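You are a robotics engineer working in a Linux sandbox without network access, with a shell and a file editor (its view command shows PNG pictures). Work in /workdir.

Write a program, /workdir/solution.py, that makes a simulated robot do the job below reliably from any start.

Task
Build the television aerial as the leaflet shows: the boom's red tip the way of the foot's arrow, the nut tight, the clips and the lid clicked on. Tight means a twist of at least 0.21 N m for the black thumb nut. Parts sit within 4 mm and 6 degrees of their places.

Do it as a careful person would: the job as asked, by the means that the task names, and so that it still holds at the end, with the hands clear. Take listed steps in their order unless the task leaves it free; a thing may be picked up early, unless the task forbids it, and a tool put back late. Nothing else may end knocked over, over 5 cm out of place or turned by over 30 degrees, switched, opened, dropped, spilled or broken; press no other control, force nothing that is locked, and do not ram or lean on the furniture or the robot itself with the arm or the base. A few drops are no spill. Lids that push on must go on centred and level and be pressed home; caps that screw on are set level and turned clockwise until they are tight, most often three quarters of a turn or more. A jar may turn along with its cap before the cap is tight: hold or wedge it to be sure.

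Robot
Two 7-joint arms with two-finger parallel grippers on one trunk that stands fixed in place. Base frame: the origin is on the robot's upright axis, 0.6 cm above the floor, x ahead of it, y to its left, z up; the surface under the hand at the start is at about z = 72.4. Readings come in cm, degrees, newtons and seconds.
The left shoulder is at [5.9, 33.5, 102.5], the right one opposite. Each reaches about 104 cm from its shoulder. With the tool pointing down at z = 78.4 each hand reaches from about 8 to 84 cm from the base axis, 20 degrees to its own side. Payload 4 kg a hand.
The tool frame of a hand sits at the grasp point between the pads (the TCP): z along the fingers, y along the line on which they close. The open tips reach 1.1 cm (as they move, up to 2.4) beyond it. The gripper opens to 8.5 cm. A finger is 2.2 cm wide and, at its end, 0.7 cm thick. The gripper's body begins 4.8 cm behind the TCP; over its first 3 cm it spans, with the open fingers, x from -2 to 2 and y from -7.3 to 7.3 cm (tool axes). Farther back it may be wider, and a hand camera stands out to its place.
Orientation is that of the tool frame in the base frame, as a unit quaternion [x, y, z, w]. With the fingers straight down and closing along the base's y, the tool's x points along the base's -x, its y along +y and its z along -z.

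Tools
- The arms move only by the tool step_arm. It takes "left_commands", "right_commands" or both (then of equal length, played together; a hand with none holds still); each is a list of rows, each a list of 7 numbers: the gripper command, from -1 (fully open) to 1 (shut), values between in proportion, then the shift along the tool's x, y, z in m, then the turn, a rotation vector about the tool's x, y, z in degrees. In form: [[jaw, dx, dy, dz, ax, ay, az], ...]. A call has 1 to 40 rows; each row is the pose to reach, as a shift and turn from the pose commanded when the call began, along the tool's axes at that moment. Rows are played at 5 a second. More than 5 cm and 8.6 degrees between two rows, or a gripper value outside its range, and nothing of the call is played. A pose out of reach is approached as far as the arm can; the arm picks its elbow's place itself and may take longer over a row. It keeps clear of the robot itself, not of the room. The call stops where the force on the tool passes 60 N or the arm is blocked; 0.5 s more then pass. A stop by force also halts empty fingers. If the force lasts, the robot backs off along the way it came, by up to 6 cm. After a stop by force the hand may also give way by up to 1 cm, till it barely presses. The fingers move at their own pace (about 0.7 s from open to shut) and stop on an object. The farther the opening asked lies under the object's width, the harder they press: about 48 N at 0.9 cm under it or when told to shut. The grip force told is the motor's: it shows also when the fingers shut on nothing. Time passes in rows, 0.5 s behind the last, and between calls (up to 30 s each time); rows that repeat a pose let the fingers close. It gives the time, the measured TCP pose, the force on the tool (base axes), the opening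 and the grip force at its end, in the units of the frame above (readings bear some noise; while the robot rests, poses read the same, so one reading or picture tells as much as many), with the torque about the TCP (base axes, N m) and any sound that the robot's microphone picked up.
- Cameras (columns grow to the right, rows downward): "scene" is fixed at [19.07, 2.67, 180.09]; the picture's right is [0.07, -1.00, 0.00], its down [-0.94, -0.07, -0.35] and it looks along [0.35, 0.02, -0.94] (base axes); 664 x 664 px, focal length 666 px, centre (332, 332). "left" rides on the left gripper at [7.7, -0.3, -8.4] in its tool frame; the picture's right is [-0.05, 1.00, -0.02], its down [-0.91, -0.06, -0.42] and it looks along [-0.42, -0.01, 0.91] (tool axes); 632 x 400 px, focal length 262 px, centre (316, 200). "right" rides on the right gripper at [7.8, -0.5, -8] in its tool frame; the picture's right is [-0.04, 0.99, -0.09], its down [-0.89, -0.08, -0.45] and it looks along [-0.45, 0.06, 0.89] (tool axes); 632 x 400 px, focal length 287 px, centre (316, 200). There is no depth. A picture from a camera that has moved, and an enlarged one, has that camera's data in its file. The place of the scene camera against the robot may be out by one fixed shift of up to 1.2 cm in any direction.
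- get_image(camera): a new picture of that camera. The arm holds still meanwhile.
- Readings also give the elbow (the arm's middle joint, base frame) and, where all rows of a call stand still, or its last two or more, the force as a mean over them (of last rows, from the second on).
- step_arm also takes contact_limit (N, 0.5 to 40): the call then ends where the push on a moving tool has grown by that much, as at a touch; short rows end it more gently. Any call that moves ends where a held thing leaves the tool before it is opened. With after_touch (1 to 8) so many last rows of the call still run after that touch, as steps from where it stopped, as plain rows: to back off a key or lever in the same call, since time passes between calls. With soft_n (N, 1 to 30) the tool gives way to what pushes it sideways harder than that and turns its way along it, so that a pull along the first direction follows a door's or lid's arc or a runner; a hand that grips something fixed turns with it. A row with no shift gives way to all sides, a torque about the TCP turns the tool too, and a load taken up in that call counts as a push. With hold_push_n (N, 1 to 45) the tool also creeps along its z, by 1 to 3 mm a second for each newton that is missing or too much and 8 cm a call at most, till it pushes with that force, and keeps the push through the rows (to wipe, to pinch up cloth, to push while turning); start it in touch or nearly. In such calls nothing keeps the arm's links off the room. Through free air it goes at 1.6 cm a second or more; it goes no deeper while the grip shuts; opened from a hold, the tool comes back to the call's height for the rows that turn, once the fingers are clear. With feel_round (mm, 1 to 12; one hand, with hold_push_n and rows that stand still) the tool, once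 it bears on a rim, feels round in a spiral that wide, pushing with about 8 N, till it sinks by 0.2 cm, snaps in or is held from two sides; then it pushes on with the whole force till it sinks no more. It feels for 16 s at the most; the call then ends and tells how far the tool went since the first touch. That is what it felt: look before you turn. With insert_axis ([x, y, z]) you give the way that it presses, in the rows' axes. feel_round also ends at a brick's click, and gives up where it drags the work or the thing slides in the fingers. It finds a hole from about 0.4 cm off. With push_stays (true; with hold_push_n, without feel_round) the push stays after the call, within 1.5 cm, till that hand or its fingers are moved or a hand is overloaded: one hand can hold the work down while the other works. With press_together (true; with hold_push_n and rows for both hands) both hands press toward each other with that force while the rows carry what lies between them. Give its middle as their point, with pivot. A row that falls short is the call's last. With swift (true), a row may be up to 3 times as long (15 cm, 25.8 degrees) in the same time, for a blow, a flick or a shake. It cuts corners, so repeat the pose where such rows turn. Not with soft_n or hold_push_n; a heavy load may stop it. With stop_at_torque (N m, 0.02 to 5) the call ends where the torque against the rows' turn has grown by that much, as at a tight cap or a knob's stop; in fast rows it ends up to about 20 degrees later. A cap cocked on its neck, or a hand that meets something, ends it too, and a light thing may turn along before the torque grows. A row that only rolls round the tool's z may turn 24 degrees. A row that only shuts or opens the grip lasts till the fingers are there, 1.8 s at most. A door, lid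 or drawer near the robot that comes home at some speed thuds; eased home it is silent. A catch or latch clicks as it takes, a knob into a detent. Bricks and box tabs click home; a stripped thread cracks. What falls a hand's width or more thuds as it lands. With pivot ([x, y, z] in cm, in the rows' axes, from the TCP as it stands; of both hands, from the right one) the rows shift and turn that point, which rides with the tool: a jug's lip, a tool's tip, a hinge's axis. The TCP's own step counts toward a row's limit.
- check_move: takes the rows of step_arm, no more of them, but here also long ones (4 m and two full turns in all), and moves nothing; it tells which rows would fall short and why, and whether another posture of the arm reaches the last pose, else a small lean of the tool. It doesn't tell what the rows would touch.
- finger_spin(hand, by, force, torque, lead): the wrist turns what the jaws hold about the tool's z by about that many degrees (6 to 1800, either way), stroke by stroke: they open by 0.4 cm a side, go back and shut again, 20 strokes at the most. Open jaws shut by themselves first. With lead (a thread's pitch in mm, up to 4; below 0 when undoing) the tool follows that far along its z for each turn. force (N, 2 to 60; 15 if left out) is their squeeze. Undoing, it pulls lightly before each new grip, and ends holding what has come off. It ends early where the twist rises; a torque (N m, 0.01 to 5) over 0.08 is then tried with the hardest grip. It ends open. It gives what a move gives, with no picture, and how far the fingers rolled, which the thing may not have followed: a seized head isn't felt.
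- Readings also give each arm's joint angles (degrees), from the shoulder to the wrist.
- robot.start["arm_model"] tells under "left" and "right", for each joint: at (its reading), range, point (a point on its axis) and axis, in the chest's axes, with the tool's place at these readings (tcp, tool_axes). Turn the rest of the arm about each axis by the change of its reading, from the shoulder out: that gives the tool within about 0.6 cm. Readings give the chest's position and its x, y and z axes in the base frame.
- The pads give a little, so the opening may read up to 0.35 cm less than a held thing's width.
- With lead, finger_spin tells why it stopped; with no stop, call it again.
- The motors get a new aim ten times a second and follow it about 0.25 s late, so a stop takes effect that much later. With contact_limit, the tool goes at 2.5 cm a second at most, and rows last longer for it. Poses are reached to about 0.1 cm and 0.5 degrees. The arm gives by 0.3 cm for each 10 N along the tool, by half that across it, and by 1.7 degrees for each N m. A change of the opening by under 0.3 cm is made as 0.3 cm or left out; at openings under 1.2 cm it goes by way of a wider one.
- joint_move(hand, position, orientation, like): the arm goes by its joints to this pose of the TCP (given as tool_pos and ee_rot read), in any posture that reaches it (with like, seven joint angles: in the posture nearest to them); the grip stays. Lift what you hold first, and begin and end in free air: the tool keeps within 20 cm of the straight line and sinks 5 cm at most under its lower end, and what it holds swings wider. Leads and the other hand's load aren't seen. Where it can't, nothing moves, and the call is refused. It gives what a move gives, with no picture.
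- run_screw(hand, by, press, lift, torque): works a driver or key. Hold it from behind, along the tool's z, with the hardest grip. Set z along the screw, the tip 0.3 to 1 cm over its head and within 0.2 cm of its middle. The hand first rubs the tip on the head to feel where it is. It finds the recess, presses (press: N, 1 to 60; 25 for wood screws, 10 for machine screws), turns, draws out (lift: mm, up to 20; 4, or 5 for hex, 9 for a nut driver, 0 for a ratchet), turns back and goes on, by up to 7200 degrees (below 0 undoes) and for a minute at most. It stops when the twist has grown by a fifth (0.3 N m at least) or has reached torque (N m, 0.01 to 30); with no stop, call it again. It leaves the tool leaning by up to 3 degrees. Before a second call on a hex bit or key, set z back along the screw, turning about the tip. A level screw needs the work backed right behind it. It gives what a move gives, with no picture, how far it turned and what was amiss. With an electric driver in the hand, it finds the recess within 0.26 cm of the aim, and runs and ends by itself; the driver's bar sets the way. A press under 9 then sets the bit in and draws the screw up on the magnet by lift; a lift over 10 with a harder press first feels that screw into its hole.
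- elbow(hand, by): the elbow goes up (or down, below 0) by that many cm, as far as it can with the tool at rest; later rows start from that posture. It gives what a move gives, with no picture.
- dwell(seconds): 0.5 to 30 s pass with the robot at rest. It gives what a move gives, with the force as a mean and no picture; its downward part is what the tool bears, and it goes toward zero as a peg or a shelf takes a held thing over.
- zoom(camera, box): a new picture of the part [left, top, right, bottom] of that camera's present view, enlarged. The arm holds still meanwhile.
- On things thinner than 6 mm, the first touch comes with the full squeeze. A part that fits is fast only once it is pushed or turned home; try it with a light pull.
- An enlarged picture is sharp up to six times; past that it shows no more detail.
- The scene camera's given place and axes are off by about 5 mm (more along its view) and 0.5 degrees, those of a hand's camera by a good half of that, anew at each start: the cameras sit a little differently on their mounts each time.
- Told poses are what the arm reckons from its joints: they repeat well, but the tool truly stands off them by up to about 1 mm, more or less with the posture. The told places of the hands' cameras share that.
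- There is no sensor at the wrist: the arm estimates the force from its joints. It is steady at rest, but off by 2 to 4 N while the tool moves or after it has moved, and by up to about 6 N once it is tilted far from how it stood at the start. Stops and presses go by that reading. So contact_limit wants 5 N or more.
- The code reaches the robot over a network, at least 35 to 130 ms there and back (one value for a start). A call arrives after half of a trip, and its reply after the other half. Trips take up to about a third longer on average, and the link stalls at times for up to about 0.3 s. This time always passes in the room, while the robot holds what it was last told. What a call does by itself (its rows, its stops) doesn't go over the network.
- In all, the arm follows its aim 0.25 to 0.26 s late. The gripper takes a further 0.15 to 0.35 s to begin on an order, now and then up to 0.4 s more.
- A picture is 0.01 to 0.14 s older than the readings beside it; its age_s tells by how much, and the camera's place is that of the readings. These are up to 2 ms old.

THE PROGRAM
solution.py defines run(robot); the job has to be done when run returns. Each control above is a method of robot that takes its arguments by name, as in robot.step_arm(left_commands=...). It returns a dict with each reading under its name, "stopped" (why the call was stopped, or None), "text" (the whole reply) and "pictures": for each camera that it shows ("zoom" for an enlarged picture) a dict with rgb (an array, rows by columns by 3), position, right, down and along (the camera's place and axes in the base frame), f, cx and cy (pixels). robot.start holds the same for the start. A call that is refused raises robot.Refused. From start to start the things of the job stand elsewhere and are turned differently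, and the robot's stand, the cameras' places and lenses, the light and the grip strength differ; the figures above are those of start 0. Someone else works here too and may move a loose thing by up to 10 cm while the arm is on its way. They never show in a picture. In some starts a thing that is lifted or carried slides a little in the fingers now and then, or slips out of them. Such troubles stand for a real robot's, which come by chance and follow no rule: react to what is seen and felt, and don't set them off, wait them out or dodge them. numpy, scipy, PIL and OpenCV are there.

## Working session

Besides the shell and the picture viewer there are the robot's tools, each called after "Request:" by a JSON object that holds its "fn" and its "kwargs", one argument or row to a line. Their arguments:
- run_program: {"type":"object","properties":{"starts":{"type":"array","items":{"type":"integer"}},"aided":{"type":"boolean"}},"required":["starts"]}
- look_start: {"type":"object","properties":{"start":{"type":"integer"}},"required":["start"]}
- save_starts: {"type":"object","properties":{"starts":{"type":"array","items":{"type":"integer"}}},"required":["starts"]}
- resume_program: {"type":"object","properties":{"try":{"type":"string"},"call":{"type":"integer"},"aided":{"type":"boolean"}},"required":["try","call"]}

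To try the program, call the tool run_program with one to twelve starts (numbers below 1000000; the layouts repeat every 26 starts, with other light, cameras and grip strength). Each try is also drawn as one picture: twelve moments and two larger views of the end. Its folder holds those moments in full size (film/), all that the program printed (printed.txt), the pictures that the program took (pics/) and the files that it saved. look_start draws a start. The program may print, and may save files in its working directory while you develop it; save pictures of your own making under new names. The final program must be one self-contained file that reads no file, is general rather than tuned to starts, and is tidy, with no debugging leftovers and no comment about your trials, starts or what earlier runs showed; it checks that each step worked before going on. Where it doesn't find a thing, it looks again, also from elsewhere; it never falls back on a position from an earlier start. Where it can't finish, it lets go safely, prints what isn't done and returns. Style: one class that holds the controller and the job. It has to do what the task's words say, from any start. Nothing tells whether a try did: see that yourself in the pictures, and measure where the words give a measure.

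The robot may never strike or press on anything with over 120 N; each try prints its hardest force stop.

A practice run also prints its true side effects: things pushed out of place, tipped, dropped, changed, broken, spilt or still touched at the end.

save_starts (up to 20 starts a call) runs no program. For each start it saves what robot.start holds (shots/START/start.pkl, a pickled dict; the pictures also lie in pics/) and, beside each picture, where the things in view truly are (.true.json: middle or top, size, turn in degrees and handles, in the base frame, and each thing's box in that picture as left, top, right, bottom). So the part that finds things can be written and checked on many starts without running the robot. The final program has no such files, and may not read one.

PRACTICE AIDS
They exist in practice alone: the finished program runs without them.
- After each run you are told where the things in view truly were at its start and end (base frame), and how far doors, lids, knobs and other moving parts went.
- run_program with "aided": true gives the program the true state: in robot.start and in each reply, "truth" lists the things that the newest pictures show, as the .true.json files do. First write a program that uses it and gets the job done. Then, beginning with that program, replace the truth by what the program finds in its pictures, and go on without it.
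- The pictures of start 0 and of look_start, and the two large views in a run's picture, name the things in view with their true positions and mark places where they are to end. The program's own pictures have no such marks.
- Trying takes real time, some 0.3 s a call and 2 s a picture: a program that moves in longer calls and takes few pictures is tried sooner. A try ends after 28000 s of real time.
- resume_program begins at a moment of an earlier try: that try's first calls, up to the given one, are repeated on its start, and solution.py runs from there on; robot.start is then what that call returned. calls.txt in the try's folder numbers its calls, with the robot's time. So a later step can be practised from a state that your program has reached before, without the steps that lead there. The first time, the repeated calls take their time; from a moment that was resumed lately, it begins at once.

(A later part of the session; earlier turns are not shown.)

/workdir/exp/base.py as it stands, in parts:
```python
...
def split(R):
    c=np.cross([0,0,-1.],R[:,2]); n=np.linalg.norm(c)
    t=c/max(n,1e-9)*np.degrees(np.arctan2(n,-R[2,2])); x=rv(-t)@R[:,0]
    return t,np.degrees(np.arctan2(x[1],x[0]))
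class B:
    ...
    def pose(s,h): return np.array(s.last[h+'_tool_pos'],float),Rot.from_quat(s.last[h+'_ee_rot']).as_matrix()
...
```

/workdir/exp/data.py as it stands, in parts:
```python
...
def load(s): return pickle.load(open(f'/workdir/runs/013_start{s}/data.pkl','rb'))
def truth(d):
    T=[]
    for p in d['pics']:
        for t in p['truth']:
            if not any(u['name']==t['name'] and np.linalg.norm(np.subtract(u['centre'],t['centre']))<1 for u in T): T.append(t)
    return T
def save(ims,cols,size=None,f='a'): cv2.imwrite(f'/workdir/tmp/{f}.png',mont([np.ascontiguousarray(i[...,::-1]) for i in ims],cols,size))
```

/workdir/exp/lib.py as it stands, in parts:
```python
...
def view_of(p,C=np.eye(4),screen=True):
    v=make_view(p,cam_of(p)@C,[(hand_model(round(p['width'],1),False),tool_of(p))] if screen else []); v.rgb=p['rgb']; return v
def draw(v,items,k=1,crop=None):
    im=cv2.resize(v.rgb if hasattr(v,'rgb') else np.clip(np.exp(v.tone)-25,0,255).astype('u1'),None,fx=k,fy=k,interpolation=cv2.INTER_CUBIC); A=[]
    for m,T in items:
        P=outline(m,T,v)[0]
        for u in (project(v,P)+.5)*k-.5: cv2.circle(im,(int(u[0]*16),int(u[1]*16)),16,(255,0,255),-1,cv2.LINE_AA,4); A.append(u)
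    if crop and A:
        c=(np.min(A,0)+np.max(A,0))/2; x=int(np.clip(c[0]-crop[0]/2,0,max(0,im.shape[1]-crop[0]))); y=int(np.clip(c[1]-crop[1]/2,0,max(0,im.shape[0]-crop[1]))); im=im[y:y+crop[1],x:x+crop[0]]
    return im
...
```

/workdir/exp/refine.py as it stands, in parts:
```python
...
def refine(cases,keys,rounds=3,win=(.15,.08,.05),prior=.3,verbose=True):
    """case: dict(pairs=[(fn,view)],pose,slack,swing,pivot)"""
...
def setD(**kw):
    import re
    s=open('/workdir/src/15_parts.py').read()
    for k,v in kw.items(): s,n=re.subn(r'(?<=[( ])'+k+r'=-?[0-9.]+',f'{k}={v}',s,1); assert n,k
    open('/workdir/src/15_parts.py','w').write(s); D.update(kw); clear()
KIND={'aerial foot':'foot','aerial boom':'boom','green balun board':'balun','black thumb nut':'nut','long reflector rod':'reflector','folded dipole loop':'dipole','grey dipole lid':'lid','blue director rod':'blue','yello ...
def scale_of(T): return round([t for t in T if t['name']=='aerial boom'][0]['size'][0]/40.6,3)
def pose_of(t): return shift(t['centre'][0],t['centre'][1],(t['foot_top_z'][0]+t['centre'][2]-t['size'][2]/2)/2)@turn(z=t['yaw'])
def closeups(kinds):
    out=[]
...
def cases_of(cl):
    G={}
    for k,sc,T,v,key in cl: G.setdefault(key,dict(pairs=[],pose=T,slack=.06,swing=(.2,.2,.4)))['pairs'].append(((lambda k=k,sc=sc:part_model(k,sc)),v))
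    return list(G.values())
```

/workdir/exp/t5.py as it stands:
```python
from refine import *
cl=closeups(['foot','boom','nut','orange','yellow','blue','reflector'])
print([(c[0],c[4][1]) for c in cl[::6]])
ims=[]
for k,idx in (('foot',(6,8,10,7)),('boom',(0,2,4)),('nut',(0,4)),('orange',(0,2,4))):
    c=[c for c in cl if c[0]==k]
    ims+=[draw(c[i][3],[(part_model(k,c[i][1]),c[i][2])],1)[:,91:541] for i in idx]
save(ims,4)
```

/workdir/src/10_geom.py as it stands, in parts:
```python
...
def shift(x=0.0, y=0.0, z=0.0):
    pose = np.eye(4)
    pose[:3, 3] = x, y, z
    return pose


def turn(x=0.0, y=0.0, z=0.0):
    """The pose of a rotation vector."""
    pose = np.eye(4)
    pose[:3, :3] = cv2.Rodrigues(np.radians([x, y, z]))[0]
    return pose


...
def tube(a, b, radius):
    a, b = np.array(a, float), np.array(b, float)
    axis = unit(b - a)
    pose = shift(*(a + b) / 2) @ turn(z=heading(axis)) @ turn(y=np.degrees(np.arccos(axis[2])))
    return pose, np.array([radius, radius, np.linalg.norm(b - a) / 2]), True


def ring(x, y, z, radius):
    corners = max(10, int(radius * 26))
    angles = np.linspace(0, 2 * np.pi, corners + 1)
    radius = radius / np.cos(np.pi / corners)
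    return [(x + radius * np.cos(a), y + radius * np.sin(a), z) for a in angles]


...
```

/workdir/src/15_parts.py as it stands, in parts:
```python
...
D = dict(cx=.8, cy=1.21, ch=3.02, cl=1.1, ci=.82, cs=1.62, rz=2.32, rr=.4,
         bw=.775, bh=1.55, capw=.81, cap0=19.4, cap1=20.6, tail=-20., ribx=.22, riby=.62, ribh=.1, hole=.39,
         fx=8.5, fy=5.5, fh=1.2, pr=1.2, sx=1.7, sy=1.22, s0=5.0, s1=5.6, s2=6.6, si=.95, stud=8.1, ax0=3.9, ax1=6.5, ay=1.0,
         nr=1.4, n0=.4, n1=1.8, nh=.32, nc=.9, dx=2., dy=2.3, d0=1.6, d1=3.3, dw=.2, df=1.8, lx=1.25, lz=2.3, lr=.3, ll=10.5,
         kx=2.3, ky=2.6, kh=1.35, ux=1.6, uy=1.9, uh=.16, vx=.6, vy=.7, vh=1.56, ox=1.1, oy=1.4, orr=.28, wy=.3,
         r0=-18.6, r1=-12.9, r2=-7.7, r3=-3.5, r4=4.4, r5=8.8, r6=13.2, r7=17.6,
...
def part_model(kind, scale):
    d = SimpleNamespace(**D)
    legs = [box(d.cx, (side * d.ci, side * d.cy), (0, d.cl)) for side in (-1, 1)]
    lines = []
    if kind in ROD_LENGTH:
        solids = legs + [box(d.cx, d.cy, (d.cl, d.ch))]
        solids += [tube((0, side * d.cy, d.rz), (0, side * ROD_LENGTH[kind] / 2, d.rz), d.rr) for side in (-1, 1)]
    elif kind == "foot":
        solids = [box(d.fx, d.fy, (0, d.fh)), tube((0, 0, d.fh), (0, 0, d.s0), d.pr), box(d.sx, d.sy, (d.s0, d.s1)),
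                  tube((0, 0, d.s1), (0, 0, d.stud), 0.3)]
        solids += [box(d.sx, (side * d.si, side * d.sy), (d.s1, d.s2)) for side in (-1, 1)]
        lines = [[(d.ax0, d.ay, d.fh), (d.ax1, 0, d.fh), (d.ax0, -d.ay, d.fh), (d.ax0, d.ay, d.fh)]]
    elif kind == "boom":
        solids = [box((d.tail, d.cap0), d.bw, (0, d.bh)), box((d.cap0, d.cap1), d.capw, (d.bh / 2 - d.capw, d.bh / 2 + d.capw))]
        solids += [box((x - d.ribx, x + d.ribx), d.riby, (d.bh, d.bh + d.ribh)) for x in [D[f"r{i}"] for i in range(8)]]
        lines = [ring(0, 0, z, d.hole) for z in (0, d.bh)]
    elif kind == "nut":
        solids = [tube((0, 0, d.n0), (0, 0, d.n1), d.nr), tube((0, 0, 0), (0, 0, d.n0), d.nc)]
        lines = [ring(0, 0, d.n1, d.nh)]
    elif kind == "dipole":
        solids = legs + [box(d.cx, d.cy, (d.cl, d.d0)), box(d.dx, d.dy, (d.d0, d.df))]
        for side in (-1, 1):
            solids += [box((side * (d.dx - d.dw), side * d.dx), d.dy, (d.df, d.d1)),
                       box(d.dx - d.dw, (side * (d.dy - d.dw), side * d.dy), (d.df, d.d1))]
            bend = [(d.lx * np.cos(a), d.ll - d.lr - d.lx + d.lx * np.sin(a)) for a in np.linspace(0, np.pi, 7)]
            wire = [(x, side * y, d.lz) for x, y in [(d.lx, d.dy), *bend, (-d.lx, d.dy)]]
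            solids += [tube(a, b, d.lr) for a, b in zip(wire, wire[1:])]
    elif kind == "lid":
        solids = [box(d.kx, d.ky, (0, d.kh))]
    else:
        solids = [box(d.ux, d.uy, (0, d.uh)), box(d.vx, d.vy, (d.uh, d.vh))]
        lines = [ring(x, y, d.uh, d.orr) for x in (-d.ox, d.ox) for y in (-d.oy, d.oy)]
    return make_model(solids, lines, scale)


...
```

View /workdir/tmp/a.png

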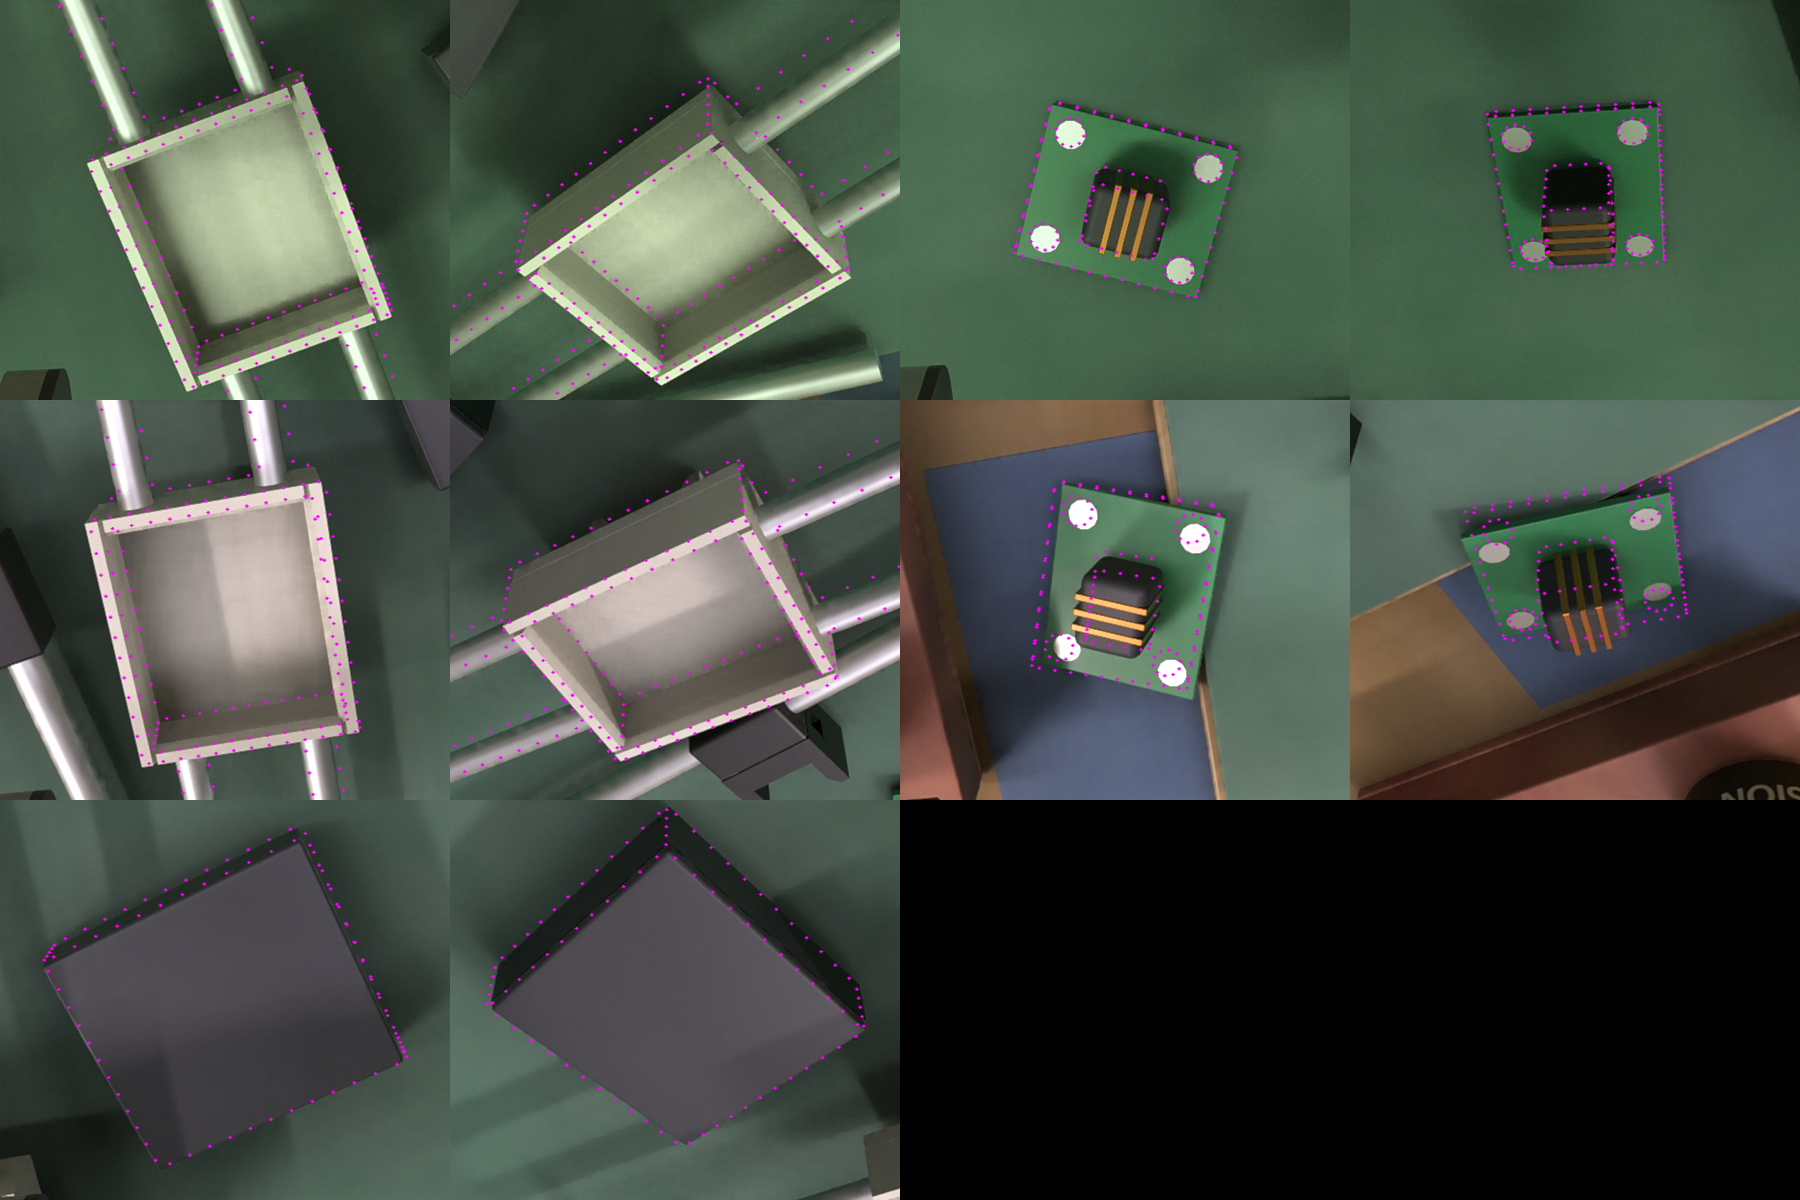

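```bash
cd /workdir/exp && sed -i "s/('orange',(0,2,4))/('yellow',(0,2,4))/" t5.py && python t5.py >/dev/null && echo ok
```

```text
ok
```

View /workdir/tmp/a.png

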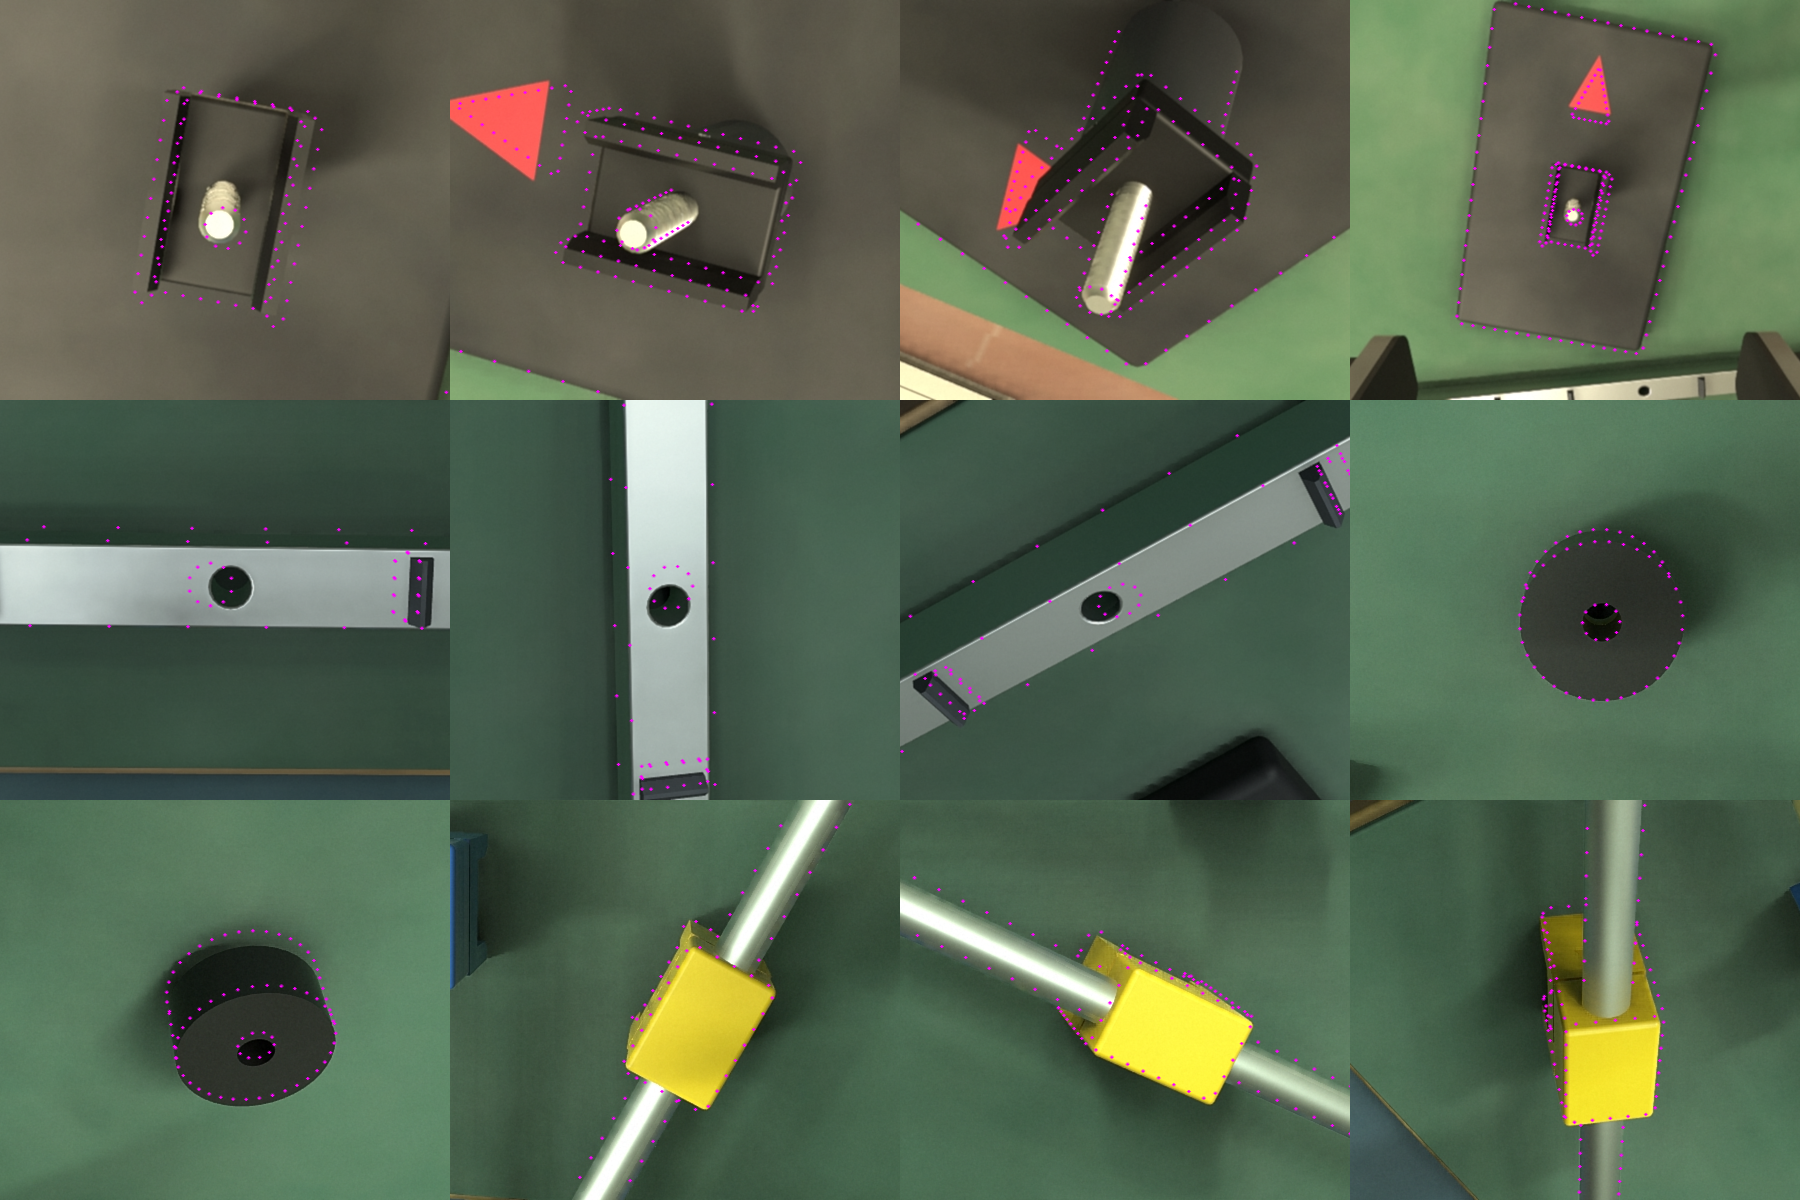

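```bash
cd /workdir && python - <<'E'
s=open('src/15_parts.py').read()
s=s.replace("tube((0, 0, d.s1), (0, 0, d.stud), 0.3)]","tube((0, 0, d.s1), (0, 0, d.stud - .2), d.sr)]")
s=s.replace("(d.ax0, d.ay, d.fh)]]\n","(d.ax0, d.ay, d.fh)], ring(0, 0, d.stud, d.st)]\n        lines += [[(-d.sx, y, d.s2), (-d.sx, y, d.s3), (d.sx, y, d.s3), (d.sx, y, d.s2)] for y in (-d.sy, d.sy)]\n")
s=s.replace("lines = [ring(0, 0, z, d.hole) for z in (0, d.bh)]","lines = [ring(0, 0, z, d.hole) for z in (0, d.bh)]\n        lines += [[(x, -d.riby, d.bh + d.ribt), (x, d.riby, d.bh + d.ribt)] for x in [D[f'r{i}'] for i in range(8)]]")
s=s.replace("for y in (-d.oy, d.oy)]","for y in (-d.oy, d.oy)]\n        lines += [[(-d.vx, y + e, d.vt), (d.vx, y + e, d.vt)] for y in (-d.wy, 0, d.wy) for e in (-d.we, d.we)]")
s=s.replace("sx=1.7,","sx=1.6, sr=.3, st=.2, s3=6.6,").replace("s2=6.6","s2=6.25").replace("si=.95","si=.83").replace("ax0=3.9, ax1=6.5","ax0=4.4, ax1=7.2").replace("ribh=.1,","ribh=.15, ribt=.35,").replace("bw=.775, bh=1.55","bw=.75, bh=1.5").replace("vh=1.56","vh=1.5, vt=1.56, we=.05").replace("lx=1.25, lz=2.3, lr=.3","lx=1.2, lz=2.5, lr=.3").replace("d0=1.6","d0=1.8").replace("df=1.8","df=2.")
open('src/15_parts.py','w').write(s)
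s=open('exp/refine.py').read()
s=s.replace("@turn(z=t['yaw'])\n","@turn(z=t['yaw'])@shift(-.3*('boom' in t['name']),0,.05*('boom' in t['name']))\n")
open('exp/refine.py','w').write(s)
E
cd exp && cat > t6.py <<'E'
from refine import *
SV={}
for s in S[:8]:
    d=load(s); T=truth(d); sc=scale_of(T); CAL=pickle.load(open('cal.pkl','rb'))
    V=[view_of(p,CAL[s,p['hand']]) for p in d['pics'] if p['tag']=='survey']
    for t in T:
        if t['name'] in KIND and t['tilt']<1:
            k=KIND[t['name']]; SV.setdefault(k,[]).append(dict(pairs=[((lambda k=k,sc=sc:part_model(k,sc)),v) for v in V],pose=pose_of(t),slack=.08,swing=(.2,.2,.4)))
for kinds,keys in ((['foot'],'fx fy fh pr sx sy s0 s1 s2 s3 si stud sr st ax0 ax1 ay'),(['boom'],'bw bh capw cap0 cap1 tail ribx riby ribh ribt hole r0 r1 r2 r3 r4 r5 r6 r7'),(['nut'],'nr n0 n1 nh nc'),
  (['blue','yellow','orange','reflector'],'cx cy ch cl ci rz rr'),(['dipole'],'dx dy d0 d1 dw df lx lz lr ll'),(['lid'],'kx ky kh'),(['balun'],'ux uy uh vx vy vh vt we ox oy orr wy')):
    cs=cases_of(closeups(kinds))+sum([SV.get(k,[]) for k in kinds],[])[:10]
    print(kinds,len(cs)); refine(cs,keys.split(),5,verbose=False); refine(cs,keys.split(),1,(.05,))
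pickle.dump(D,open('D.pkl','wb'))
E
time python t6.py
```

```text
['foot'] 11
0.840 fx=8.421, fy=5.431, fh=1.2, pr=1.2, sx=1.587, sy=1.207, s0=4.914, s1=5.285, s2=6.303, s3=6.304, si=0.911, stud=8.043, sr=0.303, st=0.213, ax0=4.303, ax1=7.014, ay=1.093 sd [0.   0.   0.01 0.01 0.   0.   0.01 0.01 0.01 0.01 0.   0.01 0.   0.   0.01 0.02 0.01] mv [ 0.01  0.04  0.09 -0.02  0.09  0.02] [0.04 0.07 0.09 0.07 0.13 0.18]
['boom'] 12
0.872 bw=0.742, bh=1.473, capw=0.765, cap0=19.37, cap1=20.573, tail=-19.983, ribx=0.21, riby=0.605, ribh=0.082, ribt=0.459, hole=0.336, r0=-18.506, r1=-12.807, r2=-7.613, r3=-3.413, r4=4.397, r5=8.792, r6=13.186, r7=17.58 sd [0.   0.01 0.   0.01 0.01 0.01 0.   0.   0.   0.01 0.   0.01 0.01 0.01 0.01 0.01 0.01 0.01 0.01] mv [-0.01  0.04 -0.04  0.03  0.01 -0.  ] [0.06 0.05 0.07 0.08 0.06 0.22]
['nut'] 9
0.901 nr=1.395, n0=0.625, n1=1.803, nh=0.308, nc=0.86 sd [0.   0.03 0.02 0.   0.03] mv [-0.01  0.01 -0.01  0.    0.    0.  ] [0.06 0.08 0.08 0.01 0.02 0.  ]
['blue', 'yellow', 'orange', 'reflector'] 17
0.804 cx=0.789, cy=1.171, ch=2.941, cl=0.951, ci=0.813, rz=2.349, rr=0.321 sd [0.   0.   0.01 0.02 0.01 0.01 0.  ] mv [ 0.    0.01 -0.01 -0.02 -0.01 -0.  ] [0.06 0.09 0.09 0.03 0.05 0.25]
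['dipole'] 17
0.864 dx=2.011, dy=2.309, d0=1.742, d1=3.296, dw=0.242, df=1.951, lx=1.195, lz=2.649, lr=0.18, ll=10.213 sd [0.   0.   0.02 0.02 0.   0.02 0.   0.02 0.   0.01] mv [-0.01  0.05  0.    0.03  0.   -0.1 ] [0.05 0.05 0.05 0.05 0.07 0.33]
['lid'] 18
0.887 kx=2.27, ky=2.562, kh=1.345 sd [0.   0.   0.01] mv [-0.    0.03 -0.04  0.   -0.02 -0.05] [0.04 0.05 0.06 0.03 0.02 0.19]
['balun'] 18
0.867 ux=1.57, uy=1.871, uh=0.1, vx=0.623, vy=0.701, vh=1.403, vt=1.497, we=0.013, ox=1.099, oy=1.397, orr=0.279, wy=0.371 sd [0.   0.   0.01 0.   0.   0.01 0.01 0.   0.   0.   0.   0.  ] mv [-0.01  0.03  0.08 -0.01  0.01 -0.02] [0.05 0.05 0.06 0.02 0.02 0.14]
real	1m39.752s
user	2m41.162s
sys	0m1.370s
```

```bash
cd /workdir/exp && cat > t7.py <<'E'
from refine import *
setD(fx=8.43,fy=5.43,sx=1.59,sy=1.21,s0=5.,s1=5.6,s2=6.1,s3=6.4,si=.83,stud=8.1,st=.21,ax0=4.3,ax1=7.,ay=1.1,
 bw=.74,bh=1.49,capw=.78,ribx=.21,riby=.61,ribh=.1,ribt=.4,hole=.36,r0=-18.5,r1=-12.8,r2=-7.6,r3=-3.4,n0=.6,nh=.31,cx=.79,cy=1.18,ch=2.98,cl=1.,rz=2.35,rr=.34,dw=.24,d0=1.75,df=1.95,lz=2.55,lr=.25,ll=10.4,kx=2.27,ky=2.57,ux=1.58,uy=1.88,vx=.62,wy=.35)
ims=[]
for k,idx in (('foot',((1,2),(1,4),(2,2),(2,4))),('dipole',((1,1),)),('balun',((1,1),))):
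    cs=cases_of(closeups([k]))
    for i,j in idx:
        c=cs[i]; pairs=[(f(),v) for f,v in c['pairs'][j:j+1+(k=='foot')]]; r=fit(pairs,c['pose'],.15,(.2,.2,1)); v=pairs[0][1]
        v.rgb=(255*(v.rgb/255)**.55).astype('u1')
        ims.append(draw(v,[(pairs[0][0],r.pose)],2)[130:730,332:932]); print(k,r.score,r.pose[:3,3]-c['pose'][:3,3])
save(ims,3)
E
python t7.py
```

```text
foot 0.8677513603438817 [0.03 0.06 0.1 ]
foot 0.8141301839251662 [0.   0.08 0.03]
foot 0.8744350173723899 [-0.06  0.06  0.08]
foot 0.8159877356034434 [ 0.01  0.12 -0.08]
dipole 0.8297936992496252 [-0.03  0.03  0.1 ]
balun 0.8666291092677034 [-0.    0.15  0.01]
```

View /workdir/tmp/a.png

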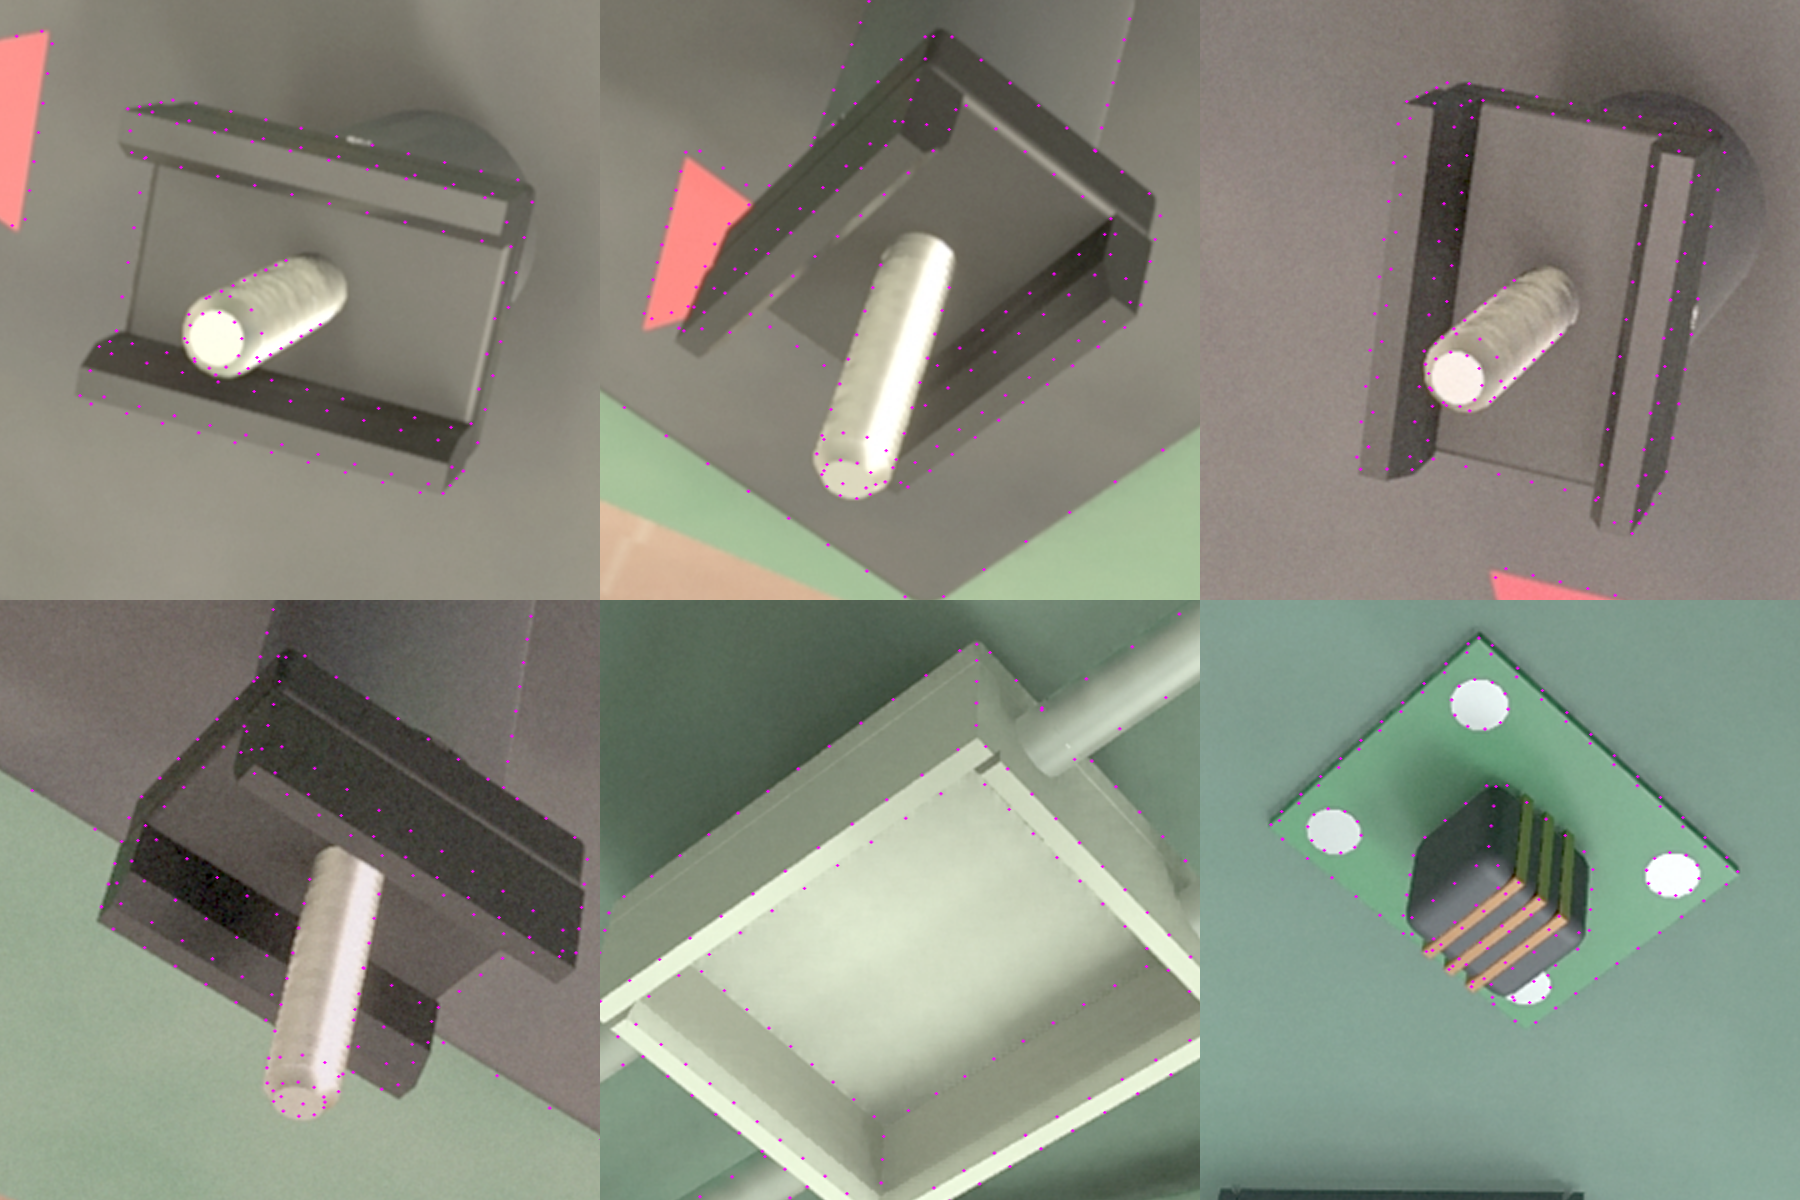

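```bash
cd /workdir && python - <<'E'
s=open('src/15_parts.py').read()
s=s.replace("lines += [[(-d.sx, y, d.s2), (-d.sx, y, d.s3), (d.sx, y, d.s3), (d.sx, y, d.s2)] for y in (-d.sy, d.sy)]","solids += [box(d.sx, (side * d.sj, side * d.si), (d.s1, d.s3)) for side in (-1, 1)]")
s=s.replace("d.stud - .2","d.sc").replace("sx=1.59,","sx=1.59, sj=.8, sc=7.8,").replace("s2=6.1","s2=6.6").replace("s3=6.4","s3=6.1").replace("si=0.83","si=.93")
open('src/15_parts.py','w').write(s)
E
cd exp && cat > t6.py <<'E'
from refine import *
D.update(lz=2.5,lr=.26,df=2.1)
for kinds,keys in ((['foot'],'fx fy fh sx sy s0 s1 s2 s3 si sj sc stud sr st ax0 ax1 ay'),(['dipole'],'dx dy d0 d1 dw df lx lz lr')):
    cs=cases_of(closeups(kinds))
    n=2 if kinds==['foot'] else 1
    cs=[dict(c,pairs=c['pairs'][i:i+n],slack=.08) for c in cs for i in range(0,len(c['pairs']),n)]
    print(kinds,len(cs)); refine(cs,keys.split(),5,(.08,.05))
E
time python t6.py
```

```text
['foot'] 9
0.848 fx=8.424, fy=5.429, fh=1.279, sx=1.584, sy=1.195, s0=4.999, s1=5.542, s2=6.534, s3=6.1, si=0.948, sj=0.794, sc=7.839, stud=8.144, sr=0.311, st=0.21, ax0=4.323, ax1=7.011, ay=1.092 sd [0.02 0.01 0.03 0.   0.01 0.02 0.02 0.02 0.3  0.   0.01 0.03 0.02 0.01 0.01 0.01 0.04 0.01] mv [ 0.02  0.02  0.04 -0.01 -0.04  0.16] [0.05 0.08 0.04 0.08 0.09 0.17]
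0.880 fx=8.444, fy=5.447, fh=1.212, sx=1.586, sy=1.206, s0=4.939, s1=5.454, s2=6.346, s3=6.1, si=0.954, sj=0.788, sc=7.73, stud=8.08, sr=0.316, st=0.208, ax0=4.343, ax1=7.032, ay=1.092 sd [0.02 0.01 0.04 0.01 0.01 0.04 0.04 0.03 0.04 0.   0.01 0.04 0.04 0.01 0.01 0.01 0.04 0.01] mv [ 0.02  0.02  0.02 -0.06  0.05  0.14] [0.05 0.08 0.03 0.08 0.12 0.17]
['dipole'] 18
0.879 dx=1.997, dy=2.303, d0=1.75, d1=3.316, dw=0.234, df=1.968, lx=1.192, lz=2.503, lr=0.289 sd [0.   0.   0.3  0.01 0.   0.02 0.   0.02 0.  ] mv [-0.02  0.02  0.03 -0.   -0.01  0.03] [0.04 0.04 0.03 0.03 0.03 0.2 ]
0.887 dx=1.997, dy=2.301, d0=1.75, d1=3.318, dw=0.226, df=1.932, lx=1.193, lz=2.507, lr=0.295 sd [0.   0.   0.3  0.01 0.   0.02 0.   0.01 0.  ] mv [-0.02  0.02  0.01  0.01 -0.01  0.02] [0.04 0.04 0.03 0.04 0.03 0.23]
real	0m19.664s
user	0m30.177s
sys	0m0.316s
```

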